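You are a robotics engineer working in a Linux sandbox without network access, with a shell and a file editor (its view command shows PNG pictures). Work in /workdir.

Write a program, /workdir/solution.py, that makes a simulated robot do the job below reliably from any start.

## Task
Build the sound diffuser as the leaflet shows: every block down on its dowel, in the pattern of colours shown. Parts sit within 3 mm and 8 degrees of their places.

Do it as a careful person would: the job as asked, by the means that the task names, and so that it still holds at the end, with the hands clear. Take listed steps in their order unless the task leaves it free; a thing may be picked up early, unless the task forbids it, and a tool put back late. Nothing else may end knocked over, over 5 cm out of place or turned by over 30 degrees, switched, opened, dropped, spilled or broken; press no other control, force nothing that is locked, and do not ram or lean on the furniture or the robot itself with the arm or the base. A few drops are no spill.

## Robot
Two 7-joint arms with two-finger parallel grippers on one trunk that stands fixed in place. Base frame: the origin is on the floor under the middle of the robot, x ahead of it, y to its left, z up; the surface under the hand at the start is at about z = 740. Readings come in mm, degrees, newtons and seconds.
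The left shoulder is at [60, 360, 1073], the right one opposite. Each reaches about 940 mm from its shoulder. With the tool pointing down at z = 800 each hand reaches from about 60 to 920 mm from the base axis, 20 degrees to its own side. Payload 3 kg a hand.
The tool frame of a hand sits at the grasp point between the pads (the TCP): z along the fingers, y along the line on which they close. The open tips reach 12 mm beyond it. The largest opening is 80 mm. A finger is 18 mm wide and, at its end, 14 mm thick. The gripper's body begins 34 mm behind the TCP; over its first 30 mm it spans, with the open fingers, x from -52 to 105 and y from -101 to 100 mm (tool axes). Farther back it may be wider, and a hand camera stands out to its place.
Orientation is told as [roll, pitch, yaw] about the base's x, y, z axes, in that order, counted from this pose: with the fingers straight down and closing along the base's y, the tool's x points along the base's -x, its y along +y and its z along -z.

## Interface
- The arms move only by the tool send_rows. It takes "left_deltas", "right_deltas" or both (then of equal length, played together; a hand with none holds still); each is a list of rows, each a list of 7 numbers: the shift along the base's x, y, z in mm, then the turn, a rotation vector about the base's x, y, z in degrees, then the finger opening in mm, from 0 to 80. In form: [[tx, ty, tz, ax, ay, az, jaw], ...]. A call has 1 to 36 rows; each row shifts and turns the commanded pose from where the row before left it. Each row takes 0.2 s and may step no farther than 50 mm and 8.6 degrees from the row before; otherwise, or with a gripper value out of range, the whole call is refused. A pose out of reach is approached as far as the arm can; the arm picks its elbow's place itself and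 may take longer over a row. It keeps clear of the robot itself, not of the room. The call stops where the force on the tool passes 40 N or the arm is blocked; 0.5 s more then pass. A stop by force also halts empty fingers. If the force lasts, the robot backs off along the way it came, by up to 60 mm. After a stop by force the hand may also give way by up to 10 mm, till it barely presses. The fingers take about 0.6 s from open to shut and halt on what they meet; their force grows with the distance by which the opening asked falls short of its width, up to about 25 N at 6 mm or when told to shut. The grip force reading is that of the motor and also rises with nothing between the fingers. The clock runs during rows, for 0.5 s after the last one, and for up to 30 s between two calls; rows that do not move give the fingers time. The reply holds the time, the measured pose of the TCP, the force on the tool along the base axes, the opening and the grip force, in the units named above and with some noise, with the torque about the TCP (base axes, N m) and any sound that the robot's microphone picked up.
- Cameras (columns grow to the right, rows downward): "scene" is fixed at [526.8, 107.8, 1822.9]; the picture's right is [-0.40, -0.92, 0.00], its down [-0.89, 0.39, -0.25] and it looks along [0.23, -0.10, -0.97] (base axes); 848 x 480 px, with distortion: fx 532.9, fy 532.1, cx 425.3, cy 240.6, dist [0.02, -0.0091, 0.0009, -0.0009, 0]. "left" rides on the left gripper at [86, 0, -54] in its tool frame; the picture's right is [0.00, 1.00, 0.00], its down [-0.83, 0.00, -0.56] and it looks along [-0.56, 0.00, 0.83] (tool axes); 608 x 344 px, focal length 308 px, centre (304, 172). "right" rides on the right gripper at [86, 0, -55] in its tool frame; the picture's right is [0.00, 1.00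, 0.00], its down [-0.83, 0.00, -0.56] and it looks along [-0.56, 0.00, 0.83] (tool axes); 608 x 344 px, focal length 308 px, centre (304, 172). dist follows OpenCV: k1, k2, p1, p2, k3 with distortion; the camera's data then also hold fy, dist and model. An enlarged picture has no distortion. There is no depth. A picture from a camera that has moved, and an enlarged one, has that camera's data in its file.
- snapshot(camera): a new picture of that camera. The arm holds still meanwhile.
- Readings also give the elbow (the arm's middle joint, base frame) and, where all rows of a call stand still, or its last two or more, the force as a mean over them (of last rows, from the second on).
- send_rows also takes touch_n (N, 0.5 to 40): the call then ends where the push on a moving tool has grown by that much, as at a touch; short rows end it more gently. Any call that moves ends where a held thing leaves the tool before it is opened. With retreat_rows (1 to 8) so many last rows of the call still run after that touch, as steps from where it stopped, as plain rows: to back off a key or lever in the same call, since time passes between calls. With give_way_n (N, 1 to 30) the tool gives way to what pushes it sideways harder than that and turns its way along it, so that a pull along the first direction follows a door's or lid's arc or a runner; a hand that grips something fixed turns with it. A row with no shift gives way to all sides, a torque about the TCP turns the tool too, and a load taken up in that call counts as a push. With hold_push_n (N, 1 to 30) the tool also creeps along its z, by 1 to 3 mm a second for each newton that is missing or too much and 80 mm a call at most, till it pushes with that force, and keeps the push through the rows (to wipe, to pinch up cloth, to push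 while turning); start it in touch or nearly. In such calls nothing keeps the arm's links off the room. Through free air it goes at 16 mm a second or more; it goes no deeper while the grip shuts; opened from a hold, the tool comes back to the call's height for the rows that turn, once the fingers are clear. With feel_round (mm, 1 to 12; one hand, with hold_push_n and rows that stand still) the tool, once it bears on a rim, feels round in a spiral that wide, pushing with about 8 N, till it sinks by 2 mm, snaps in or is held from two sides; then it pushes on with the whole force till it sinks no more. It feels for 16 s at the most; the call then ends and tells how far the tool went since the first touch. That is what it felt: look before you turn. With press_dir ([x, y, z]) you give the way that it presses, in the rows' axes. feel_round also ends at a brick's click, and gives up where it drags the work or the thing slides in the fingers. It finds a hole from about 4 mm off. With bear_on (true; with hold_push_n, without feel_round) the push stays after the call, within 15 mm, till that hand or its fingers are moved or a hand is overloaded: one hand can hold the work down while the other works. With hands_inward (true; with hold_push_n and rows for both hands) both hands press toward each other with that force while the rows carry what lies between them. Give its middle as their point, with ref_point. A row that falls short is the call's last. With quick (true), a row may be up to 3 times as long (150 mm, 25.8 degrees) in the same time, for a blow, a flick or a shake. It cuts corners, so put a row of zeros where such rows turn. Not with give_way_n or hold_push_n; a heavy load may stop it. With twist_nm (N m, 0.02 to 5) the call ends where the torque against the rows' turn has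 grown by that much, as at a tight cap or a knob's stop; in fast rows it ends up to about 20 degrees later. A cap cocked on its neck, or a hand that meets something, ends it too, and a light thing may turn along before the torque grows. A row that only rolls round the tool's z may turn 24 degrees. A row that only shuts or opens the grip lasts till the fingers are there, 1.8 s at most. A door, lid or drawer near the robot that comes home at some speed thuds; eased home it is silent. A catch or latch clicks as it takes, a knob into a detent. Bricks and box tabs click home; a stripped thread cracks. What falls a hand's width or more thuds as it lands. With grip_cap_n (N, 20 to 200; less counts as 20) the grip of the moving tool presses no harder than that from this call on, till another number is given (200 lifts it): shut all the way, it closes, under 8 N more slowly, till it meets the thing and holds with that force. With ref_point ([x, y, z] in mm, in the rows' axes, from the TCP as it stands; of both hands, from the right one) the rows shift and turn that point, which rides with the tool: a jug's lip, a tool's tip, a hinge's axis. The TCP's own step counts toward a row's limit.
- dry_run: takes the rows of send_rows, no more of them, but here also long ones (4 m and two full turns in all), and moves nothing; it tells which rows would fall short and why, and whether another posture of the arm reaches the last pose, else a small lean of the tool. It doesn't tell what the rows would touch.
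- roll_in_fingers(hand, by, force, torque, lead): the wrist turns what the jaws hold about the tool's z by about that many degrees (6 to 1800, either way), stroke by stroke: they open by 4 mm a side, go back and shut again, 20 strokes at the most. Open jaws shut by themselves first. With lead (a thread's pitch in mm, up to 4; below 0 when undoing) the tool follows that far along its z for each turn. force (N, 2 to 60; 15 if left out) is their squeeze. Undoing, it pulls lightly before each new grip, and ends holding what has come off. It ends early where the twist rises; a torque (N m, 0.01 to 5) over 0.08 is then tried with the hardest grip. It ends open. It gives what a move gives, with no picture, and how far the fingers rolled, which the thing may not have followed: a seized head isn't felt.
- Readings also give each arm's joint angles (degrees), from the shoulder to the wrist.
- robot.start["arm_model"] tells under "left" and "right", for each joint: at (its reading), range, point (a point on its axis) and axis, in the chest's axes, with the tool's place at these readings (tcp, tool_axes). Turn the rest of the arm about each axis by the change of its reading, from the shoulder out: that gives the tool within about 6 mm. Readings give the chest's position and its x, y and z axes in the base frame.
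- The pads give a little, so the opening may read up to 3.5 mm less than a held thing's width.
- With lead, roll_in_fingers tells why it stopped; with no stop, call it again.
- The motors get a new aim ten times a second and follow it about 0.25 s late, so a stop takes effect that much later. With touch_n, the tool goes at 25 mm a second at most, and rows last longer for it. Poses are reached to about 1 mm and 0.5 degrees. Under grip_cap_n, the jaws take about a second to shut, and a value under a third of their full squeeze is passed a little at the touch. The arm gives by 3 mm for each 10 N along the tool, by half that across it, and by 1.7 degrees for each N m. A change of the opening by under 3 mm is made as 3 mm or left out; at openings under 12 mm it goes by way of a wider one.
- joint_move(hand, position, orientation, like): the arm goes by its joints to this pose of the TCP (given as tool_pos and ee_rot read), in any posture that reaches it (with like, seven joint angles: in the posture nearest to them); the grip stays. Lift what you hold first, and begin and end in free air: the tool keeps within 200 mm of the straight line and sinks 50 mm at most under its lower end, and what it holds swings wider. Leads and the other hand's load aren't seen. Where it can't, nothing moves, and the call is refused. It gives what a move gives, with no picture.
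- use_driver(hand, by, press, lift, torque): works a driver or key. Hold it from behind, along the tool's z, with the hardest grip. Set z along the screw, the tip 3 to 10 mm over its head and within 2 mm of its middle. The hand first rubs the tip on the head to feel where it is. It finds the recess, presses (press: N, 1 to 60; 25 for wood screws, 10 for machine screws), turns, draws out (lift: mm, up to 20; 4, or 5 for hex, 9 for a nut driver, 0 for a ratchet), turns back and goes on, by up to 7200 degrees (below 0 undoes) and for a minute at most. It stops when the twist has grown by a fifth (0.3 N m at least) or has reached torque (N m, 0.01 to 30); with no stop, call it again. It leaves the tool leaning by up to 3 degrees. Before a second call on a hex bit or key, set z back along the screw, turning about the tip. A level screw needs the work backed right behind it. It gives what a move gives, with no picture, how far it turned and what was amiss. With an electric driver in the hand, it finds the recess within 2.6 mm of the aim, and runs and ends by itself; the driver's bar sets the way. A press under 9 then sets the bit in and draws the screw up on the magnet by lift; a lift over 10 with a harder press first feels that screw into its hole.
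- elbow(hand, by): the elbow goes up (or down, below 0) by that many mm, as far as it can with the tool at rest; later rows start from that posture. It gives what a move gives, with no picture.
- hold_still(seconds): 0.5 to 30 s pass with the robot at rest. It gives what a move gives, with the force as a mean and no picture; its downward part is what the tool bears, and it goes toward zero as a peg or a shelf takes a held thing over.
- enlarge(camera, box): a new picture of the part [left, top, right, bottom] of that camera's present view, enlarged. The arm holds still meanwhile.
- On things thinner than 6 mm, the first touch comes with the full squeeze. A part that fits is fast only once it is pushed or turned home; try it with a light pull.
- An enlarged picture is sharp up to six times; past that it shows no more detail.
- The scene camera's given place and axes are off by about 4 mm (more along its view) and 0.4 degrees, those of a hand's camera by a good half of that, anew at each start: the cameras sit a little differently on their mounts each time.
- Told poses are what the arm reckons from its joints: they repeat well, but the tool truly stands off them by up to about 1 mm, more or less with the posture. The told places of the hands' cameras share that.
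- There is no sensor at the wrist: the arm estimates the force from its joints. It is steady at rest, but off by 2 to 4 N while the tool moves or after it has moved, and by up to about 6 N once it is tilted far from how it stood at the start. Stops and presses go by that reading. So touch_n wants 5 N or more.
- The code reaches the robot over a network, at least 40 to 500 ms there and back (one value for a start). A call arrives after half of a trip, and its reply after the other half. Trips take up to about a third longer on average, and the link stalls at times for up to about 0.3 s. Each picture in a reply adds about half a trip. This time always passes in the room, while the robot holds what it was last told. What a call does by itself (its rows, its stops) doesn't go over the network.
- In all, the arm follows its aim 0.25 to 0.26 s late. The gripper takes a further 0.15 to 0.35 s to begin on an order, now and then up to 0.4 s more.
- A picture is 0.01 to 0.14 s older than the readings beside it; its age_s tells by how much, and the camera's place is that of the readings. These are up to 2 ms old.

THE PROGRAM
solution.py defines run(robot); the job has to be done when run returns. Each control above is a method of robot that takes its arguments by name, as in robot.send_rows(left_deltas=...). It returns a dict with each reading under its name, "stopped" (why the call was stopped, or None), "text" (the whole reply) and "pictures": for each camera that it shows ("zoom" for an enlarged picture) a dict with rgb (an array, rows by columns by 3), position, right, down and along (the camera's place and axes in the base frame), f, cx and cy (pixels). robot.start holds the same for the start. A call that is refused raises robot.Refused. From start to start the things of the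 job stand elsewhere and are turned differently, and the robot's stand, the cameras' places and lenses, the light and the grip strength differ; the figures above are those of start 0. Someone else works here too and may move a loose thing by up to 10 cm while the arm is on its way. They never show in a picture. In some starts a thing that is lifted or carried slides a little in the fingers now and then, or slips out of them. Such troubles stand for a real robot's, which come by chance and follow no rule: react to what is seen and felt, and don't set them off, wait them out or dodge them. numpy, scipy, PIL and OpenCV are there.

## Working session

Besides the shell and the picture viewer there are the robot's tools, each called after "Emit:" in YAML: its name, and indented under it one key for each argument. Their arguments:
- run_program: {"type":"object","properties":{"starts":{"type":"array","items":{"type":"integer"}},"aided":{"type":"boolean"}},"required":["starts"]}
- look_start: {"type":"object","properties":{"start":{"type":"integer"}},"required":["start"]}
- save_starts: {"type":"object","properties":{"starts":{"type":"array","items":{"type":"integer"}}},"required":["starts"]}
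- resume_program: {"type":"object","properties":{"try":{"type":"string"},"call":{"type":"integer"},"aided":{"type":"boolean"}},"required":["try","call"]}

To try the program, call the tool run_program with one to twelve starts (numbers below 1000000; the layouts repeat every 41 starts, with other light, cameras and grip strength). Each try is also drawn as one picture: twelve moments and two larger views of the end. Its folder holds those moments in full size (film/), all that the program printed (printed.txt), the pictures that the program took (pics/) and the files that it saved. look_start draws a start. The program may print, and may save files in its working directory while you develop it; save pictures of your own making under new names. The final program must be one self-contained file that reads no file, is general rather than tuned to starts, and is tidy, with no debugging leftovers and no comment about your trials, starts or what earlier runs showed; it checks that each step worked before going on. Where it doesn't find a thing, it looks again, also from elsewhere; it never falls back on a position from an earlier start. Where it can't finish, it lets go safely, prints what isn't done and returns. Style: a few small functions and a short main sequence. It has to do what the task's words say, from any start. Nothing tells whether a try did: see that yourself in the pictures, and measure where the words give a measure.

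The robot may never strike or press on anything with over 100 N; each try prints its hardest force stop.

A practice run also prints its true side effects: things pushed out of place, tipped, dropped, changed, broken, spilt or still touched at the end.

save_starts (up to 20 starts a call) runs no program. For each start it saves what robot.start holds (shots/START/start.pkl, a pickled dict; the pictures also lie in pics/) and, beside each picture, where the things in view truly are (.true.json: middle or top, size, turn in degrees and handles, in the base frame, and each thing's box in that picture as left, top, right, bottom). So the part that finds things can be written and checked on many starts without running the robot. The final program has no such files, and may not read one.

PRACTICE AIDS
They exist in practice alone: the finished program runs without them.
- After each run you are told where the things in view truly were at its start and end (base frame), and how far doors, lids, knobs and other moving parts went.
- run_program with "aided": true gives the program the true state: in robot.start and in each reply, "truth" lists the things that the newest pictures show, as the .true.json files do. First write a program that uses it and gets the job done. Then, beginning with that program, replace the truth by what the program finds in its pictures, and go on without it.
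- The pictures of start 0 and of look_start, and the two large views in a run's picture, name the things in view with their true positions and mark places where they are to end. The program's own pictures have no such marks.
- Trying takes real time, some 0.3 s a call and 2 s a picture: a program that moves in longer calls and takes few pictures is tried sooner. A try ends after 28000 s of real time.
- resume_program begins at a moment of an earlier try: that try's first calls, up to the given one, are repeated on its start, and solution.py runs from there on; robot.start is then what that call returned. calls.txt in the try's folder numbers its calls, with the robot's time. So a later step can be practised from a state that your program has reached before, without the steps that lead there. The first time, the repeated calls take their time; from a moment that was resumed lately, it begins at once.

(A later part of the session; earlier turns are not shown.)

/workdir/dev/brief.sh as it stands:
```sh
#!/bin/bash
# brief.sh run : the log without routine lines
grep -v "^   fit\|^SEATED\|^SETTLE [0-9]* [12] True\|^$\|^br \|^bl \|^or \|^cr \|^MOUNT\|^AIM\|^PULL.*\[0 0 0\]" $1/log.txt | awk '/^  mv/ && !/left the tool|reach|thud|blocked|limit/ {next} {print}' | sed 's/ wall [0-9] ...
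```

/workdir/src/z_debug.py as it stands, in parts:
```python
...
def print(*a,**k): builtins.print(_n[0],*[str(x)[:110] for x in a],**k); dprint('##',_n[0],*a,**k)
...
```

```bash
cd /workdir && cat src/g_actions.py src/z_debug.py
```

```text
# ---------------------------------------------------------------- moving and looking

def crossing(arm, target, body, zone):
    """Poses high over everything: over the hand, into the zone, across it, and over the target."""
    attitudes = [arm.at, *arm.path(arm.at, target, 45)]
    hang = max(-(box.corners @ at[2, :3]).min() for box in body for at in attitudes)
    height = TABLE + FLOOR_TOP + max(HEIGHT.values()) + 25 + hang
    ends = [at_height(at, max(height, at[2, 3])) for at in (arm.at, target)]
    inside = [pose((*at[:2, 3].clip(*zone) - at[:2, 3], 0)) @ at for at in ends]
    inside = [at if arm.posture(at)[0] < STRETCH else end for at, end in zip(inside, ends)]
    return ends[0], *inside, ends[1]


def travel(arm, table, target):
    """Takes the empty hand to above the target, turning it away from the leaflet."""
    arm.cross(*crossing(arm, target, hand_boxes(80), (-np.inf, (table.far_limit, np.inf))))


def carry(arm, table, place):
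    """Takes the held block to above a place.

    Where the way is free it stays low till it is well inside the table, since from high up it
    could bounce out of reach.
    """
    body = hand_boxes(arm.opening) + [arm.held]
    zone = (table.near_edge + 220, table.middle - 330), (table.far_limit - 60, table.middle + 330)
    over, top, *rest = crossing(arm, place @ inv(arm.held.at), body, zone)
    low = raised(arm.at, 25)
    ways = [(low, via) for via in (at_height(top, low[2, 3]), low)
            if gaps(np.array([low, *arm.path(low, via, 8), *arm.path(via, top, 8)]), body, table.things()).min() > 8]
    arm.cross(*(ways[0] if ways else [over]), top, *rest, step=30)


def make_way(arms, table, working):
    """Takes all but the working arm aside, higher after setbacks, and leaves each in an easy posture."""
    for arm in sorted(arms, key=lambda arm: arm is working):
        arm.unwind()
        rest = pose((600, table.middle + 400 * arm.sign, 1100 + 10 * table.setbacks), (0, 0, -90 * arm.sign))
        if arm is not working and norm(arm.at - rest) > 5:
            travel(arm, table, rest)


def views_of(pictures):
    return [arm.view(picture) for arm in pictures for picture in pictures[arm]]


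def calibrate(pictures):
    """Finds how each camera sits on its hand: its place by the fingers, its aim by the frame."""
    for arm in pictures:
        arm.find_mount(pictures[arm])
    for _ in range(2):
        frame = find_frame(views_of(pictures), {})
        for arm in pictures:
            arm.mount = inv(aim_error([*map(arm.view, pictures[arm])], frame)) @ arm.mount


def look_over(arms, table):
    """Pictures of the whole table by each arm, from somewhat different places after each setback."""
    aside = pose((-20 * (table.setbacks % 3), 0, 25 * (table.setbacks % 2)))
    pictures = {}
    for arm in arms:
        make_way(arms, table, arm)
        arm.jaw, pictures[arm] = 80., []
        for x, y, z, pitch, yaw in VIEWPOINTS:
            travel(arm, table, aside @ pose((x, table.middle + y * arm.sign, z), (0, pitch, yaw)))
            pictures[arm].append(arm.picture())
    return pictures


def look_round(arms, table, spot):
    """Close pictures of a spot from all sides, by the second arm too where the first gets to few."""
    over = pose((*spot[:2], max(905, spot[2] + 120)))
    stations = np.array([over @ turned(yaw) @ pose((-back, 0, 0), (0, pitch, 0))
                         for yaw, back, pitch in zip(range(0, 360, 45), [100, 10] * 4, [0, 15] * 4)])
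    clear = gaps(stations, hand_boxes(80), [table.leaflet])[:, 0] > 25
    reached = {arm: stations[clear & arm.reaches(stations, table.middle)] for arm in arms}
    views = []
    for arm in sorted(arms, key=lambda arm: -len(reached[arm])):
        if len(views) < 5 and len(reached[arm]):
            make_way(arms, table, arm)
            arm.jaw = 80.
            for station in reached[arm][arm.posture(reached[arm])[2].argsort()]:
                travel(arm, table, station)
                views.append(arm.look())
    return views


def read_leaflet(arms, table):
    """Reads the pattern twice, the second time enlarged."""
    arm = arms[1]
    make_way(arms, table, arm)
    for x, y in ((600, 0), (540, -80), (640, 80), (640, -150)):
        travel(arm, table, pose((x, table.middle + y, 1100), (0, -22, 0)))
        view = arm.look()
        misfit, pattern, corners, paper = find_panel(view)
        if misfit < 0:
            box = np.r_[corners.min(0) - 30, corners.max(0) + 30].clip(0, view.labels.shape[::-1] * 2)
            if find_panel(arm.look(box.astype(int).tolist()))[1] == pattern:
                table.pattern, table.leaflet = pattern, leaflet_box(view, corners, paper)
                return
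    raise Setback('the leaflet could not be read')


def examine(arms, table, colour, spot, far_views=()):
    """Looks closely for a block at a spot and notes it, as set in if it is down in a cell of its colour."""
    views = look_round(arms, table, spot)
    block = find_stray(views if len(views) > 3 else views + list(far_views), colour, spot, table.things())
    if block is None:
        return
    for cell in table.empty_cells(colour):
        offset = inv(table.frame @ seat(cell, colour)) @ block.at
        if norm(offset[:3, 3]) < 3.5 and lean(offset) < 4 and abs((angles_of(offset)[2] + 45) % 90 - 45) < 5:
            table.placed[cell] = colour
            return
    if table.stands(block):
        block.at = upright(block.at, level(block.centre, table.trays) + block.half[2])
    table.blocks.append(block)


def first_survey(arms, table):
    pictures = look_over(arms, table)
    calibrate(pictures)
    views = views_of(pictures)
    table.trays = find_trays(views)
    if len(table.trays) == 2:
        table.middle = np.mean([tray.centre[1] for tray in table.trays])
    read_leaflet(arms, table)
    table.frame = find_frame(views, {})
    wanted = {colour: table.missing(colour) for colour in HEIGHT}
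    table.blocks = find_standing(views, wanted, table.trays, [table.leaflet, frame_body(table.frame)])
    return views


def survey(arms, table):
    """Finds the frame and the loose blocks; what has changed since the last time is examined."""
    if table.frame is None:
        views = first_survey(arms, table)
    else:
        views = views_of(look_over(arms, table))
        table.frame = find_frame(views, table.placed, table.frame)
        table.blocks = [block for block in table.blocks if still_there(views, block, table.things(block))]
    table.ground = find_ground(views)
    for colour in reversed(HEIGHT):
        spots = stray_spots(views, colour, table.things(), table.last_spot)
        for _ in range(table.missing(colour) + 5 + table.setbacks):
            if table.missing(colour):
                examine(arms, table, colour, next(spots), views)


# ---------------------------------------------------------------- handling

def holds_block(arm):
    return arm.jaw == 0 and WIDTH - 4 < arm.opening < width_in(np.eye(4), arm.held) + 4


def withdrawn(at, distance):
    """The hand drawn up from a grip, its pads keeping in their planes."""
    return pose(distance * unit(np.array([0, 0, 1]) - at[:3, 1] * at[2, 1])) @ at


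def pick(table, plan):
    """Takes the block, looking at it from on high and again from just above it."""
    arm, block = plan.arm, replace(plan.block, at=plan.start)
    table.blocks.remove(plan.block)
    arm.jaw = float(width_in(block.at @ plan.grip, block) + APPROACH)
    travel(arm, table, withdrawn(block.at @ plan.grip, 40))
    for distance in (40, 0):
        view = arm.look()
        if distance == 0 or view.inside(view.project(block.centre)):
            seen, support = refit([view], block, (2.5, 2.5, 1.5, 0, 0, 5), table.things(), 16)
            require(support > .5 and norm(seen.centre - block.centre) < 9, f'a {block.kind} block has moved')
            block.at = at_height(seen.at, block.centre[2])
        grasp = block.at @ plan.grip
        arm.go(at_height(withdrawn(grasp, 40), arm.at[2, 3]), withdrawn(grasp, distance), touch_n=9)
    arm.held = replace(block, at=inv(arm.at) @ block.at)
    arm.set_jaw(0)
    require(holds_block(arm), f'the fingers missed a {block.kind} block')


def check_hold(arm, view):
    """Notes how the block sits in the fingers now."""
    require(holds_block(arm), f'a {arm.held.kind} block slipped out')
    for doubt, reach in (((2, .6, 2, .3, 1.2, .4), 24), ((4, .6, 5, .3, 5, .4), 50)):
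        at, support = fit([view], [arm.held], view.hand, doubt, reach=reach)
        if support > .55:
            arm.held = moved([arm.held], inv(view.hand) @ at)[0]
            return


def check_frame(table, view, others, doubt):
    at, support = max((fit([view], frame_boxes(table.placed), table.frame, doubt, others, reach) for reach in (16, 4)),
                      key=lambda result: result[1])
    require(support > .5 and norm((at - table.frame)[:3, 3]) < 12, 'the frame is not where it was')
    table.frame = upright(at, TABLE)
    return at


def lower(arm, *targets):
    arm.move(*targets, step=2.5, touch_n=9)
    require(holds_block(arm), f'a {arm.held.kind} block slipped out')


def settle(arm, home, way):
    """Lowers the held block along the way, a little aside where it catches; tells if it is down."""
    for nudge in [*NUDGES, *NUDGES[:3] * 1.5]:
        short = arm.at[2, 3] - home[2, 3]
        lower(arm, *(pose(point + nudge) @ home for point in way if point[2] < short + 3))
        if arm.at[2, 3] - home[2, 3] < 3.5:
            return True
        arm.move(raised(arm.at, 6), step=6)
    return False


def release(arm):
    arm.set_jaw(max(arm.opening, WIDTH) + RELEASE)
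    require(arm.opening > arm.jaw - 3, 'the fingers did not open')
    arm.go(raised(arm.at, 35), step=18, slack=15)


def insert(table, plan):
    """Lines the block up over its dowel, by pictures that show both, and lowers it home."""
    arm, place = plan.arm, inv(table.frame) @ plan.target
    carry(arm, table, plan.target)
    for _ in range(4):
        view = arm.look()
        check_hold(arm, view)
        frame = check_frame(table, view, table.loose() + moved([arm.held], view.hand), (2, 2, 1.5, .15, .15, 1))
        home = at_height(frame, (frame[2, 3] + TABLE) / 2) @ place @ inv(arm.held.at)
        way = way_down(table.placed, plan.cell) @ table.frame[:3, :3].T
        entry = raised(pose(way[0]) @ home, 2)
        close = norm((entry - arm.at)[:3, 3]) < 5
        arm.go(at_height(entry, max(arm.at[2, 3], entry[2, 3])), entry, touch_n=9)
        if close and settle(arm, home, way):
            table.placed[plan.cell], table.setbacks = arm.held.kind, 0
            return release(arm)
        arm.go(at_height(arm.at, entry[2, 3]), step=10)
    raise Setback(f'a {arm.held.kind} block would not go down on its dowel')


def put_down(table, arm, target):
    """Sets the held block down on a free place."""
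    carry(arm, table, target)
    check_hold(arm, arm.look())
    home = target @ inv(arm.held.at)
    arm.go(at_height(home, arm.at[2, 3]), raised(home, 15), touch_n=9)
    lower(arm, raised(home, -3))
    release(arm)


def carry_out(table, arms, plan):
    make_way(arms, table, plan.arm)
    table.last_spot = plan.block.centre
    pick(table, plan)
    try:
        if plan.cell is not None:
            return insert(table, plan)
        put_down(table, plan.arm, plan.target)
    except Setback:
        table.last_spot = plan.arm.at[:3, 3]
        if holds_block(plan.arm):
            table.last_spot = plan.block.centre
            put_down(table, plan.arm, plan.start)
        raise
    table.last_spot = plan.target[:3, 3]
    if table.stands(plan.block):
        table.blocks.append(replace(plan.block, at=plan.target))
    else:
        examine(arms, table, plan.block.kind, table.last_spot)
        require(not table.missing(plan.block.kind), f'a {plan.block.kind} block is not where it was put')


def pull_frame(table, arms):
    """Draws the frame nearer by its rim where cells are out of reach, clearing its way first."""
    shift, in_the_way = plan_pull(table, arms)
    if not shift.any():
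        return
    lane = [frame_body(at) for at in along(table.frame, shift)]
    while any(block in table.blocks for block in in_the_way):
        block = next(block for block in in_the_way if block in table.blocks)
        carry_out(table, arms, best_plan(table, arms, [block], free_spots(table, block, lane), lane))
    arm, grip = plan_rim_grip(table, arms, shift)
    if arm is None:
        return
    make_way(arms, table, arm)
    arm.jaw = RIM_OPENING
    travel(arm, table, table.frame @ grip)
    for lift in (40, 0):
        check_frame(table, arm.look(), table.loose(), (3, 3, 0, 0, 0, 1))
        arm.go(at_height(table.frame @ grip, arm.at[2, 3]), raised(table.frame @ grip, lift), touch_n=9)
    arm.set_jaw(0)
    require(abs(arm.opening - RIM) < 4, 'the fingers missed the rim')
    arm.go(pose(shift) @ arm.at, step=8, touch_n=20)
    arm.set_jaw(RIM_OPENING)
    table.frame = pose(shift) @ table.frame
    travel(arm, table, arm.at)
    check_frame(table, arm.look(), table.loose(), (3, 3, 0, 0, 0, 2))


def back_off(arm):
    """Sets down what a hand still holds, lets go and takes the hand straight up."""
    if holds_block(arm):
        arm.move(at_height(arm.at, TABLE + 15), step=5, touch_n=9)
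    if arm.jaw == 0:
        arm.set_jaw(min(80., arm.opening + 6))
    arm.move(at_height(arm.at, max(arm.at[2, 3], 930)), step=20)


# ---------------------------------------------------------------- the job

def set_next_block(table, arms):
    for _ in range(8):
        plan = next_plan(table, arms)
        carry_out(table, arms, plan)
        if plan.cell is not None:
            return
    raise Setback('the blocks keep getting in the way')


def inspect(arms, table):
    """Looks round the full frame; a block not seen down in its place counts as lost."""
    views = look_round(arms, table, raised(table.frame, 120)[:3, 3])
    table.frame = find_frame(views, table.placed, table.frame)
    parts = moved(frame_boxes(table.placed), table.frame)
    for cell, block in zip(CELLS, parts[-len(CELLS):]):
        if not looks_seated(views, block, [box for box in parts if box is not block]):
            table.last_spot = block.centre
            del table.placed[cell]
    require(not table.empty_cells(), 'not every block is down in its place')


def build(arms, table):
    survey(arms, table)
    require(table.setbacks > 2 or not any(map(table.missing, HEIGHT)), 'not all the blocks are in sight')
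    if table.empty_cells() and all(map(table.stands, table.blocks)):
        pull_frame(table, arms)
    while table.empty_cells():
        set_next_block(table, arms)
    inspect(arms, table)
    make_way(arms, table, None)


def run(robot):
    arms, table = [Arm(robot, 'left'), Arm(robot, 'right')], Table()
    for _ in range(4 * PATIENCE):
        try:
            return build(arms, table)
        except Exception as trouble:  # whatever it is, the hands let go before anything else
            print(f'Setback: {trouble}.')
        for arm in arms:
            with suppress(robot.Refused):
                back_off(arm)
        table.setbacks += 1
        if table.setbacks == PATIENCE:
            break
    print('Not done. Cells (row, column) without their block:', table.empty_cells())


# ======== debug wrapper
DROPS = {}
import pickle, builtins, time as _time
_log=open('log.txt','w')
def dprint(*a,**k): builtins.print(*a,**k,file=_log,flush=True)
def print(*a,**k): builtins.print(_n[0],*[str(x)[:110] for x in a],**k); dprint('##',_n[0],*a,**k)
np.set_printoptions(precision=2, suppress=True, linewidth=220)
import warnings; warnings.simplefilter('ignore')
def six(m): return np.r_[m[:3,3], angles_of(m)]
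def plain(bs): return [(b.kind,b.at,b.half,b.radius) for b in bs]
_J=[np.full(7,999.),np.full(7,-999.)]; _n=[0]; _E=[1e3]; _T=[None]; _drop=[None]; _ins=[0]
_picture=Arm.picture
def picture(self,box=None):
    p=dict(_picture(self,box)); p['n']=_n[0]; return p
Arm.picture=picture
_tm=true_mount
def true_mount(pictures,mount,grey):
    m=_tm(pictures,mount,grey); dprint('MOUNT',_n[0],six(mount),(inv(mount)@m)[:3,3]); return m
_ae=aim_error
def aim_error(views,frame):
    _quiet[0]+=1; r=_ae(views,frame); _quiet[0]-=1; dprint('AIM',angles_of(r)); return r
_ff=find_frame
def find_frame(views,placed,*g):
    r=_ff(views,placed,*g); dprint('FRAME',six(r)[[0,1,5]],'%.2f'%_fit(views,frame_boxes(placed),r,(1,1,0,0,0,.5))[1]); return r
_view=Arm.view
def view(self,p):
    v=_view(self,p); v.n=p['n']
    pickle.dump((v.matrix,v.hand,self.opening,v.grey),open('view_%04d.pkl'%v.n,'wb'))
    return v
Arm.view=view
_fit=fit; _quiet=[0]
def fit(views, parts, at, doubt, others=(), reach=10):
    r=_fit(views, parts, at, doubt, others, reach)
    if len(views)==1 and not _quiet[0]:
        dprint('   fit',_n[0],parts[0].kind,six(inv(at)@r[0]),'%.2f'%r[1]); pickle.dump((plain(parts),at,doubt,plain(others),reach),open('fit_%04d_%s.pkl'%(_n[0],parts[0].kind),'wb'))
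    return r
_move=Arm.move
def move(self,*t,**k):
    r=_move(self,*t,**k); d=self.reading; s=self.side
    if s=='left' and _T[0] and _T[0].frame is not None: _E[0]=min(_E[0],_T[0].middle+640-d['left_elbow'][1])
    extra=[l[:150] for l in d['text'].split('\n') if l and not l.startswith(('left_','right_','chest','time','left joints','right joints','stopped','stops so far'))]
    j=np.array(d[s+'_joint angles']); _J[0]=np.minimum(_J[0],j); _J[1]=np.maximum(_J[1],j)
    aim=t[-1] if t else self.at
    if r or k.get('touch_n') or extra or norm((self.at-aim)[:3,3])>4:
        dprint('  mv',_n[0],s[0],'t%.0f'%d['time'],six(self.at).round(1),'err',(six(self.at)-six(aim)).round(1)[:3],'F',d[s+'_wrist_force'],'w',d[s+'_opening'],(r or '')[:70],extra or '')
    return r
Arm.move=move
_uw=Arm.unwind
def unwind(self):
    n=_n[0]; j=self.reading[self.side+'_joint angles']; _uw(self)
    if _n[0]>n: dprint('UNWIND',n,self.side,j,self.reading[self.side+'_joint angles'],self.reading['stopped'])
Arm.unwind=unwind
_rows=Arm.rows
def rows(self,poses):
    R=_rows(self,poses)
    if _drop[0] is not None and self.jaw==0 and len(R)>8:
        for r in R[int(_drop[0]*(len(R)-1)):]: r[6]=52.
        R=R[:30]+[[0.]*6+[52.]]*2+[[0.]*7]*4; _drop[0]=None
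    return R
Arm.rows=rows
_insert=insert
def insert(table,plan):
    _ins[0]+=1; _drop[0]=DROPS.get(_ins[0]); return _insert(table,plan)
_settle=settle
def settle(arm,home,way):
    n=_n[0]; r=_settle(arm,home,way); dprint('SETTLE',n,_n[0]-n,r,'%.1f'%(arm.at-home)[2,3]); return r
_carry=carry_out
def carry_out(table,arms,p):
    dprint('PLAN',_n[0],p.arm.side,p.block.kind,p.block.centre.round(),'->',p.cell,p.target[:3,3].round(),'lean %.0f>%.0f'%(lean(p.start),lean(p.target)),'grip',six(p.grip)[[0,2,5]],'%.0f>%.0f'%(lean(p.start@p.grip),lean(p.target@p.grip)),'score %.1f'%p.score,'wall %.0f'%_E[0])
    _carry(table,arms,p)
_pp=plan_pull
def plan_pull(t,a):
    r=_pp(t,a); dprint('PULL',six(t.frame),r[0],[b.centre.round() for b in r[1]]); return r
_lk=likeliest
def likeliest(*a):
    _quiet[0]+=1; r=_lk(*a); _quiet[0]-=1
    if r[0]>.25 or a[2][3]: dprint('%s %.2f'%(r[1].kind[:2],r[0]),r[1].centre[:2].round().astype(int),end='; ')
    return r
_fs=find_stray
def find_stray(views,colour,spot,known):
    pickle.dump(([v.n for v in views],colour,spot,plain(known)),open('stray_%04d.pkl'%_n[0],'wb')); t0=_time.time()
    dprint('\nSTRAY',_n[0],colour,spot,len(views),end=' '); b=_fs(views,colour,spot,known)
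    dprint(b and (six(b.at).round(),'lean %.0f'%lean(b.at),'hole %.2f %.2f'%(hole_sign(views,b,known),hole_sign(views,replace(b,at=b.at@pose(angles=(180,0,0))),known))),'%.0fs'%(_time.time()-t0))
    return b
_ss=stray_spots
def stray_spots(views,colour,known,near):
    if _T[0].missing(colour): pickle.dump(([v.n for v in views],colour,plain(known),near),open('spots_%04d_%s.pkl'%(_n[0],colour),'wb'))
    return _ss(views,colour,known,near)
_sv=survey
def survey(arms,table):
    _T[0]=table; _sv(arms,table); dprint('\nSURVEY',_n[0],len(table.blocks),len(table.placed))
_ls=looks_seated
def looks_seated(views,block,others):
    seen,support=refit(views,block,(.5,.5,6,0,0,1),others,16); r=_ls(views,block,others)
    dprint('SEATED',block.kind,block.centre.round(),(seen.centre-block.centre).round(1),'%.2f %.2f'%(support,share(views,block,[block.kind],others)),r); return r
_build=build
def build(arms,table):
    try: return _build(arms,table)
    except Setback: raise
    except Exception:
        import traceback; dprint(traceback.format_exc()); raise
class Counter:
    Refused=Exception
    def __init__(s,r): s.r=r; s.start=r.start; s.Refused=r.Refused
    def __getattr__(s,k):
        def f(**kw):
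            _n[0]+=1; r=getattr(s.r,k)(**kw)
            if k=='elbow': h=kw['hand']; dprint('ELBOW',_n[0],h,r[h+'_elbow'],r[h+'_joint angles'],r[h+'_opening'])
            return r
        return f
_run=run
def run(robot):
    _run(Counter(robot)); t=_T[0]; print('wall %.0f'%_E[0],'cpu %.0f'%_time.process_time(),'j',*['%.0f..%.0f'%p for p in zip(*_J)])
    pickle.dump((t.frame,t.placed,plain(t.blocks)),open('end.pkl','wb'))
```

```bash
cd /workdir && ls runs | tail -20 && dev/brief.sh runs/028_start93 170 | grep -n "" | awk -F: '{print}' | grep -v "PLAN\|ELBOW" | cut -c1-200 | head -120
```

```text
025_start29
025_start30
025_start31
026_start32
026_start33
026_start34
026_start35
026_start36
026_start37
026_start38
026_start39
027_start35
028_start156
028_start35
028_start66
028_start75
028_start76
028_start78
028_start79
028_start93
1:FRAME [ 687.67 -123.83 0.86] 0.83
2:FRAME [ 687.88 -123.67 0.84] 0.92
3:FRAME [ 687.93 -123.64 0.82] 0.92
4:SURVEY 26 18 0
5:PULL [ 687.93 -123.64 740 0 0 0.82] [-120 60 0] []
9: mv 60 r t164 [587.8 -64.4 912.5 -0.1 -0.2 90.3] err [0.5 0.4 0.6] F [-0.4, -1.2, -1.6] w 39.6 ['right hand out of reach, approached as far as the arm can: row 1']
12: mv 92 l t233 [629.4 116.4 908.2 0 -0.3 -44.8] err [-40.4 128.9 -1.2] F [-3.2, -0.1, -2.0] w 0.0 the held thing left the tool; the comma ['heard: thud']
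13:## 92 Setback: the left arm the held thing left the tool; the commanded pose is now the measured one.
14:FRAME [566.41 -64.5 0.4 ] 0.87
15: mv 116 l t296 [ 721.1 148.1 904.8 0.3 -0 -179.8] err [ 0.1 1.1 -0.2] F [-1.0, -0.2, -2.9] w 80.0 ['left hand out of reach, approached as far as the arm can: row 1']
16:STRAY 127 cream [621 147 752.] 6 cr 0.81 [626 145]; ([626  145  763  -1  -0  56.]), 'lean 1', 'hole 0.00 -0.98') 13s
17:SURVEY 127 15 3
20: mv 136 r t344 [669 -22.2 912.5 -0.2 -0.2 90.2] err [-0.4 0.2 0.4] F [0.3, -0.7, -1.9] w 39.2 ['right hand out of reach, approached as far as the arm can: row 1']
27: mv 230 r t549 [ 606 -333.8 956.3 0.3 0 90.2] err [ 0.3 -1 0.3] F [1.4, -1.1, -0.9] w 0.0 the held thing left the tool; the comm ['heard: thud']
28:## 230 Setback: the right arm the held thing left the tool; the commanded pose is now the measured one.
29:FRAME [565.72 -64.38 0.26] 0.85
30: mv 263 r t625 [ 712.1 -275.3 905.2 0 0.2 -179.8] err [0.1 0.7 0.2] F [0.2, -0.8, -1.0] w 80.0 ['right hand out of reach, approached as far as the arm can: row 1']
31:STRAY 264 blue [ 612 -276 752.] 6 bl 0.94 [ 613 -260]; ([ 613  -260  768  -102  -4  -16.]), 'lean 102', 'hole 0.29 0.00') 17s
32:SURVEY 264 10 8
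34:STRAY 290 blue [ 606 -354 768.] 7 bl 0.90 [ 606 -354]; ([ 606  -354  767  158  90  -157.]), 'lean 90', 'hole -0.05 -0.15') 21s
36:STRAY 313 blue [ 417 -333 780.] 5 bl 0.97 [ 417 -334]; ([ 417  -334  779  -0  0  90.]), 'lean 0', 'hole 0.00 -0.37') 15s
38: mv 320 r t802 [ 616.4 -329.3 941.4 -3.4 4.8 116.3] err [ 106.9 -223.4 0.3] F [1.4, -3.0, -0.8] w 0.0 the held thing left the tool; the comm ['heard: thud']
39:## 320 Setback: the right arm the held thing left the tool; the commanded pose is now the measured one.
40:FRAME [565.67 -64.54 0.31] 0.83
41:STRAY 356 orange [ 630 -330 752.] 7 or 0.95 [ 633 -330]; ([ 633  -330  775  0  -0  -30.]), 'lean 0', 'hole 0.00 -0.23') 10s
42:SURVEY 356 10 8
46: mv 391 l t972 [535.5 155 981.1 0 0 -89.9] err [55.3 26.2 -0.1] F [-0.5, -1.9, -0.6] w 29.6 the held thing left the tool; the comma ['heard: thud']
47:## 391 Setback: the left arm the held thing left the tool; the commanded pose is now the measured one.
48:FRAME [565.53 -64.3 0.21] 0.83
49:STRAY 425 brown [603 183 752.] 6 br 0.78 [625 179]; ([625  179  768  -90  0  85.]), 'lean 90', 'hole -0.05 -0.07') 8s
50:STRAY 437 blue [702 165 752.] 6 bl 0.72 [702 166]; ([702  166  788  1  -0  -8.]), 'lean 1', 'hole 0.00 -0.64') 15s
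51:SURVEY 437 9 9
53:STRAY 454 brown [795 3 760.] 2 br 0.69 [797 4]; ([797  4  760  90  0  9.]), 'lean 90', 'hole 0.00 0.00') 3s
55:STRAY 480 brown [ 543 -228 760.] 6 br 0.90 [ 543 -229]; ([ 543  -229  765  -85  -5  -135.]), 'lean 85', 'hole 0.00 -0.11') 10s
58: mv 490 r t1241 [ 613.5 -332.9 984.5 0.2 -41.8 179.3] err [1.7 0.2 0.9] F [0.6, -0.8, -2.6] w 39.6 ['right hand out of reach, approached as far as the arm can: row 1']
59:STRAY 507 brown [ 606 -333 800.5] 6 br 0.95 [ 606 -333]; ([ 606  -333  800  0  0  0.]), 'lean 0', 'hole 0.00 -0.56') 9s
63: mv 546 l t1364 [510.7 241.2 861.5 0.4 0.3 -89.8] err [-35.2 307.5 -94 ] F [-0.8, -1.9, -1.1] w 0.0 the held thing left the tool; the comman 
64:## 546 Setback: the left arm the held thing left the tool; the commanded pose is now the measured one.
65:FRAME [565.59 -64.49 0.38] 0.84
66:STRAY 580 blue [504 246 788.] 6 bl 0.82 [510 250]; ([510  250  780  0  -0  17.]), 'lean 0', 'hole 0.00 -0.51') 8s
67:SURVEY 580 7 11
69: mv 587 l t1463 [522.2 142 955.4 0.1 0.1 -78.8] err [-23 206.4 -0.3] F [-2.7, -0.5, -2.6] w 0.0 the held thing left the tool; the comma ['heard: thud']
70:## 587 Setback: the left arm the held thing left the tool; the commanded pose is now the measured one.
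71:FRAME [565.59 -64.38 0.34] 0.83
72:STRAY 621 blue [477 174 752.] 6 bl 0.85 [462 175]; ([ 462  175  761  -168  89  18.]), 'lean 91', 'hole 0.39 -0.07') 11s
73:SURVEY 621 7 11
75: mv 628 l t1571 [ 504.9 175.8 877.5 -0.1 0.5 -174.4] err [-101.6 -79 -27.7] F [-0.3, -0.7, -1.3] w 0.0 the held thing left the tool; the comman 
76:## 628 Setback: the left arm the held thing left the tool; the commanded pose is now the measured one.
77:FRAME [565.75 -64.39 0.38] 0.82
78:STRAY 662 blue [504 156 752.] 6 bl 0.85 [506 153]; ([506  153  760  90  -0  -53.]), 'lean 90', 'hole 0.26 -0.07') 11s
79:SURVEY 662 7 11
82: mv 665 r t1679 [480.3 134.6 906.6 -0.8 -30.1 37.1] err [-0.3 0 1 ] F [1.3, -0.8, -2.4] w 49.6 ['right hand out of reach, approached as far as the arm can: row 1']
83: mv 671 r t1690 [507.5 134.9 796.5 -0.7 -30.4 37.1] err [ 79.1 5.9 -168.6] F [-0.3, -1.7, -1.3] w 39.6 fell short ['right hand out of reach, approached as far as the arm 
84: mv 672 r t1691 [507.5 133.5 807.7 -0.7 -30.4 37.1] err [ 26.9 -0.7 -108.9] F [1.5, -2.9, -2.5] w 39.6 fell short ['right hand out of reach, approached as far as the arm 
85:## 672 Setback: the right arm fell short.
86:UNWIND 676 right [-108.3, -24.8, 156.8, 122.0, 5.8, 5.7, 10.5] [8.9, -4.2, 9.1, 126.8, 0.7, 57.3, 17.6] None
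87:FRAME [565.64 -64.41 0.35] 0.84
88:STRAY 709 blue [531 156 752.] 6 bl 0.83 [530 151]; ([530  151  769  99  -8  -49.]), 'lean 99', 'hole 0.71 0.00') 11s
89:SURVEY 709 7 11
91:STRAY 733 blue [606 255 768.] 6 bl 0.78 [606 256]; ([606  256  768  89  88  44.]), 'lean 90', 'hole 0.31 -0.04') 9s
94: mv 753 l t1912 [410 325.7 905.3 0.1 15.2 -45.1] err [0.1 0.6 0.3] F [-2.7, -1.3, -0.5] w 79.6 ['left hand out of reach, approached as far as the arm can: row 1']
95:STRAY 756 blue [417 318 780.] 5 bl 0.89 [418 318]; ([418  318  780  -0  0  90.]), 'lean 0', 'hole 0.00 -0.42') 7s
101: mv 829 r t2084 [ 574.6 -126.5 981.1 -0.2 0.1 68.8] err [ 30.6 -102.7 0.2] F [1.7, -2.4, -1.2] w 23.6 the held thing left the tool; the comm ['heard: thud']
102:## 829 Setback: the right arm the held thing left the tool; the commanded pose is now the measured one.
103:FRAME [565.42 -64.42 0.37] 0.80
104: mv 862 r t2165 [ 775.6 -230.2 905.3 0 -0.1 -180 ] err [0.6 0.8 0.3] F [-0.1, -0.5, -2.4] w 79.6 ['right hand out of reach, approached as far as the arm can: row 1']
105:STRAY 863 brown [ 675 -231 752.] 6 br 0.87 [ 688 -238]; ([ 688  -238  764  88  70  -106.]), 'lean 89', 'hole -0.01 -0.37') 10s
106:SURVEY 863 3 15
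109: mv 878 l t2218 [706.9 150.1 904.9 0 0 179.9] err [ 0.9 0.1 -0.1] F [-1.3, -0.4, -1.3] w 79.6 ['left hand out of reach, approached as far as the arm can: row 1']
110:STRAY 890 brown [606 150 768.] 6 br 0.85 [608 151]; ([608  151  770  88  -1  -45.]), 'lean 88', 'hole 0.00 -0.03') 8s
113: mv 909 r t2292 [ 417 -432.8 912.7 -0.2 0.1 89.8] err [0 0.2 0.2] F [-0.1, 0.0, -1.2] w 79.6 ['right hand out of reach, approached as far as the arm can: row 1']
114:STRAY 914 brown [ 417 -333 792.5] 5 br 0.91 [ 417 -332]; ([ 417  -332  791  -0  -0  0.]), 'lean 0', 'hole 0.00 -0.32') 7s
118:FRAME [566.22 -64.81 0.36] 0.84
119:## 980 cpu 616 j -121..55 -44..75 -42..165 43..168 -39..50 -11..122 -186..101
```

```bash
cd /workdir && grep -n "" runs/028_start93/log.txt | sed -n '/SURVEY 662/,/UNWIND 676/p' | cut -c1-330; sed -n '660,680p' runs/028_start93/calls.txt | cut -c1-250
```

```text
352:SURVEY 662 7 11
353:PLAN 662 right blue [506. 153. 760.] -> None [417. 129. 780.] lean 90>0 grip [12. 31.  0.] 30>60 score 1.8 wall 192
354:ELBOW 665 right [152.0, -175.1, 1326.0] [-107.8, -25.3, 157.8, 125.2, -0.9, 2.5, 18.3] 49.6
355:  mv 665 r t1679 [480.3 134.6 906.6  -0.8 -30.1  37.1] err [-0.3  0.   1. ] F [1.3, -0.8, -2.4] w 49.6  ['right hand out of reach, approached as far as the arm can: row 1']
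356:   fit 666 blue [-1.73 -0.18 -0.78  0.    0.    0.18] 0.99
357:  mv 667 r t1684 [479.1 133.8 812.2  -0.2 -29.9  36.9] err [ 0.2 -0.5  0.1] F [0.9, -1.6, -0.4] w 49.6  
358:   fit 668 blue [ 0.36  0.57 -1.04  0.    0.   -0.13] 0.92
359:  mv 669 r t1687 [479.3 134.6 771.5  -0.8 -30.1  37.1] err [-0.1 -0.1 -0.6] F [0.9, -0.7, 0.0] w 49.6  
360:  mv 671 r t1690 [507.5 134.9 796.5  -0.7 -30.4  37.1] err [  79.1    5.9 -168.6] F [-0.3, -1.7, -1.3] w 39.6 fell short ['right hand out of reach, approached as far as the arm can: row 3 (row 3: joint 3 at its end (1 is at the shoulder); short by 3.0 mm and 0.0 degrees)']
361:  mv 672 r t1691 [507.5 133.5 807.7  -0.7 -30.4  37.1] err [  26.9   -0.7 -108.9] F [1.5, -2.9, -2.5] w 39.6 fell short ['right hand out of reach, approached as far as the arm can: row 1 (row 1: joint 3 at its end (1 is at the shoulder); short by 14.0 mm and 0.0 degrees)']
362:## 672 Setback: the right arm fell short.
363:  mv 674 r t1694 [508.4 133.5 782.7  -0.9 -30.5  37.1] err [ 0.9  0.  27.7] F [1.9, -2.3, -0.8] w 39.6 stopped in row 8 (right hand): the force on the tool changed by as muc 
364:UNWIND 676 right [-108.3, -24.8, 156.8, 122.0, 5.8, 5.7, 10.5] [8.9, -4.2, 9.1, 126.8, 0.7, 57.3, 17.6] None
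660 1648.4 s snapshot
661 1651.2 s send_rows
662 1651.2 s snapshot
663 1672.9 s send_rows
664 1676.9 s send_rows
665 1678.9 s elbow
666 1678.9 s snapshot
667 1684.0 s send_rows
668 1684.0 s snapshot
669 1686.9 s send_rows
670 1688.6 s send_rows
671 1689.8 s send_rows
672 1690.7 s send_rows
673 1691.4 s send_rows
674 1693.5 s send_rows
675 1694.7 s send_rows
676 1697.2 s send_rows
677 1698.6 s send_rows
678 1703.2 s joint_move
679 1706.2 s send_rows
680 1710.2 s send_rows
```

```bash
cd /workdir && cp -r src src_bak_0220 && cat src/[a-y]_*.py | awk 'length>110' | wc -l; cat src/[a-y]_*.py | awk 'length>100' | wc -l;  cat src/[a-y]_*.py | awk 'length>110 {print length": "$0}'; python3 - <<'E'
import ast,glob
src=''.join(open(f).read() for f in sorted(glob.glob('src/[a-y]_*.py')))
t=ast.parse(src)
L=[(n.end_lineno-n.lineno+1,n.name) for n in ast.walk(t) if isinstance(n,ast.FunctionDef)]
print(len(L),sorted(L)[::-1][:16])
E
python3 -m pycodestyle --version; python3 -m pyflakes --version
```

```text
11
72
113:     return trays + [box for tray in trays for box in moved(rim_boxes(*tray.half[:2], TRAY_RIM - TABLE), tray.at)]
114:     score = uniform_filter(solid, 3) - uniform_filter(solid, (3, 13, 13)).clip(0) - (points[..., 2] - TABLE) / 600
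111:     return (nearest(edges, np.linspace(start, end, 5)[1:4]).mean(0) * across / (abs(across) + 50)).real.mean(1)
117:             dip = np.arccos((stretch / 786 + 60.6 / stretch).clip(-1, 1)) + .21 - np.arcsin(wrist[..., 2:] / stretch)
111:         return [cell for cell in CELLS if cell not in self.placed and colour in (None, self.pattern.get(cell))]
117:     ends = [rate(at, width + RELEASE - 1, 1, 5, only, sees_frame) if cell else rate(at, width + APPROACH, 3, 9, only)
113:     gap = gaps(floors, [post], [table.leaflet, frame_body(table.frame), *table.loose(block), *keep_clear]).min(1)
119:         attitudes += [pose((0, 0, WIDTH / 2 ** .5), (0, 90, 0)) @ turned(45), pose((0, 0, block.half[2]), (0, 180, 0))]
117:             if gaps(np.array([low, *arm.path(low, via, 8), *arm.path(via, top, 8)]), body, table.things()).min() > 8]
119:     at, support = max((fit([view], frame_boxes(table.placed), table.frame, doubt, others, reach) for reach in (16, 4)),
112:         frame = check_frame(table, view, table.loose() + moved([arm.held], view.hand), (2, 2, 1.5, .15, .15, 1))
146 [(32, 'plans'), (25, 'pull_frame'), (25, 'fit'), (24, 'stray_guesses'), (20, 'carry_out'), (19, 'free_spots'), (18, 'read_panel'), (18, 'leaflet_box'), (18, 'insert'), (17, 'pick'), (16, 'posture'), (16, 'outline'), (16, 'look_round'), (15, 'way_down'), (15, 'visible_outline'), (15, 'plan_pull')]
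python3.13: No module named pycodestyle
python3.13: No module named pyflakes
```

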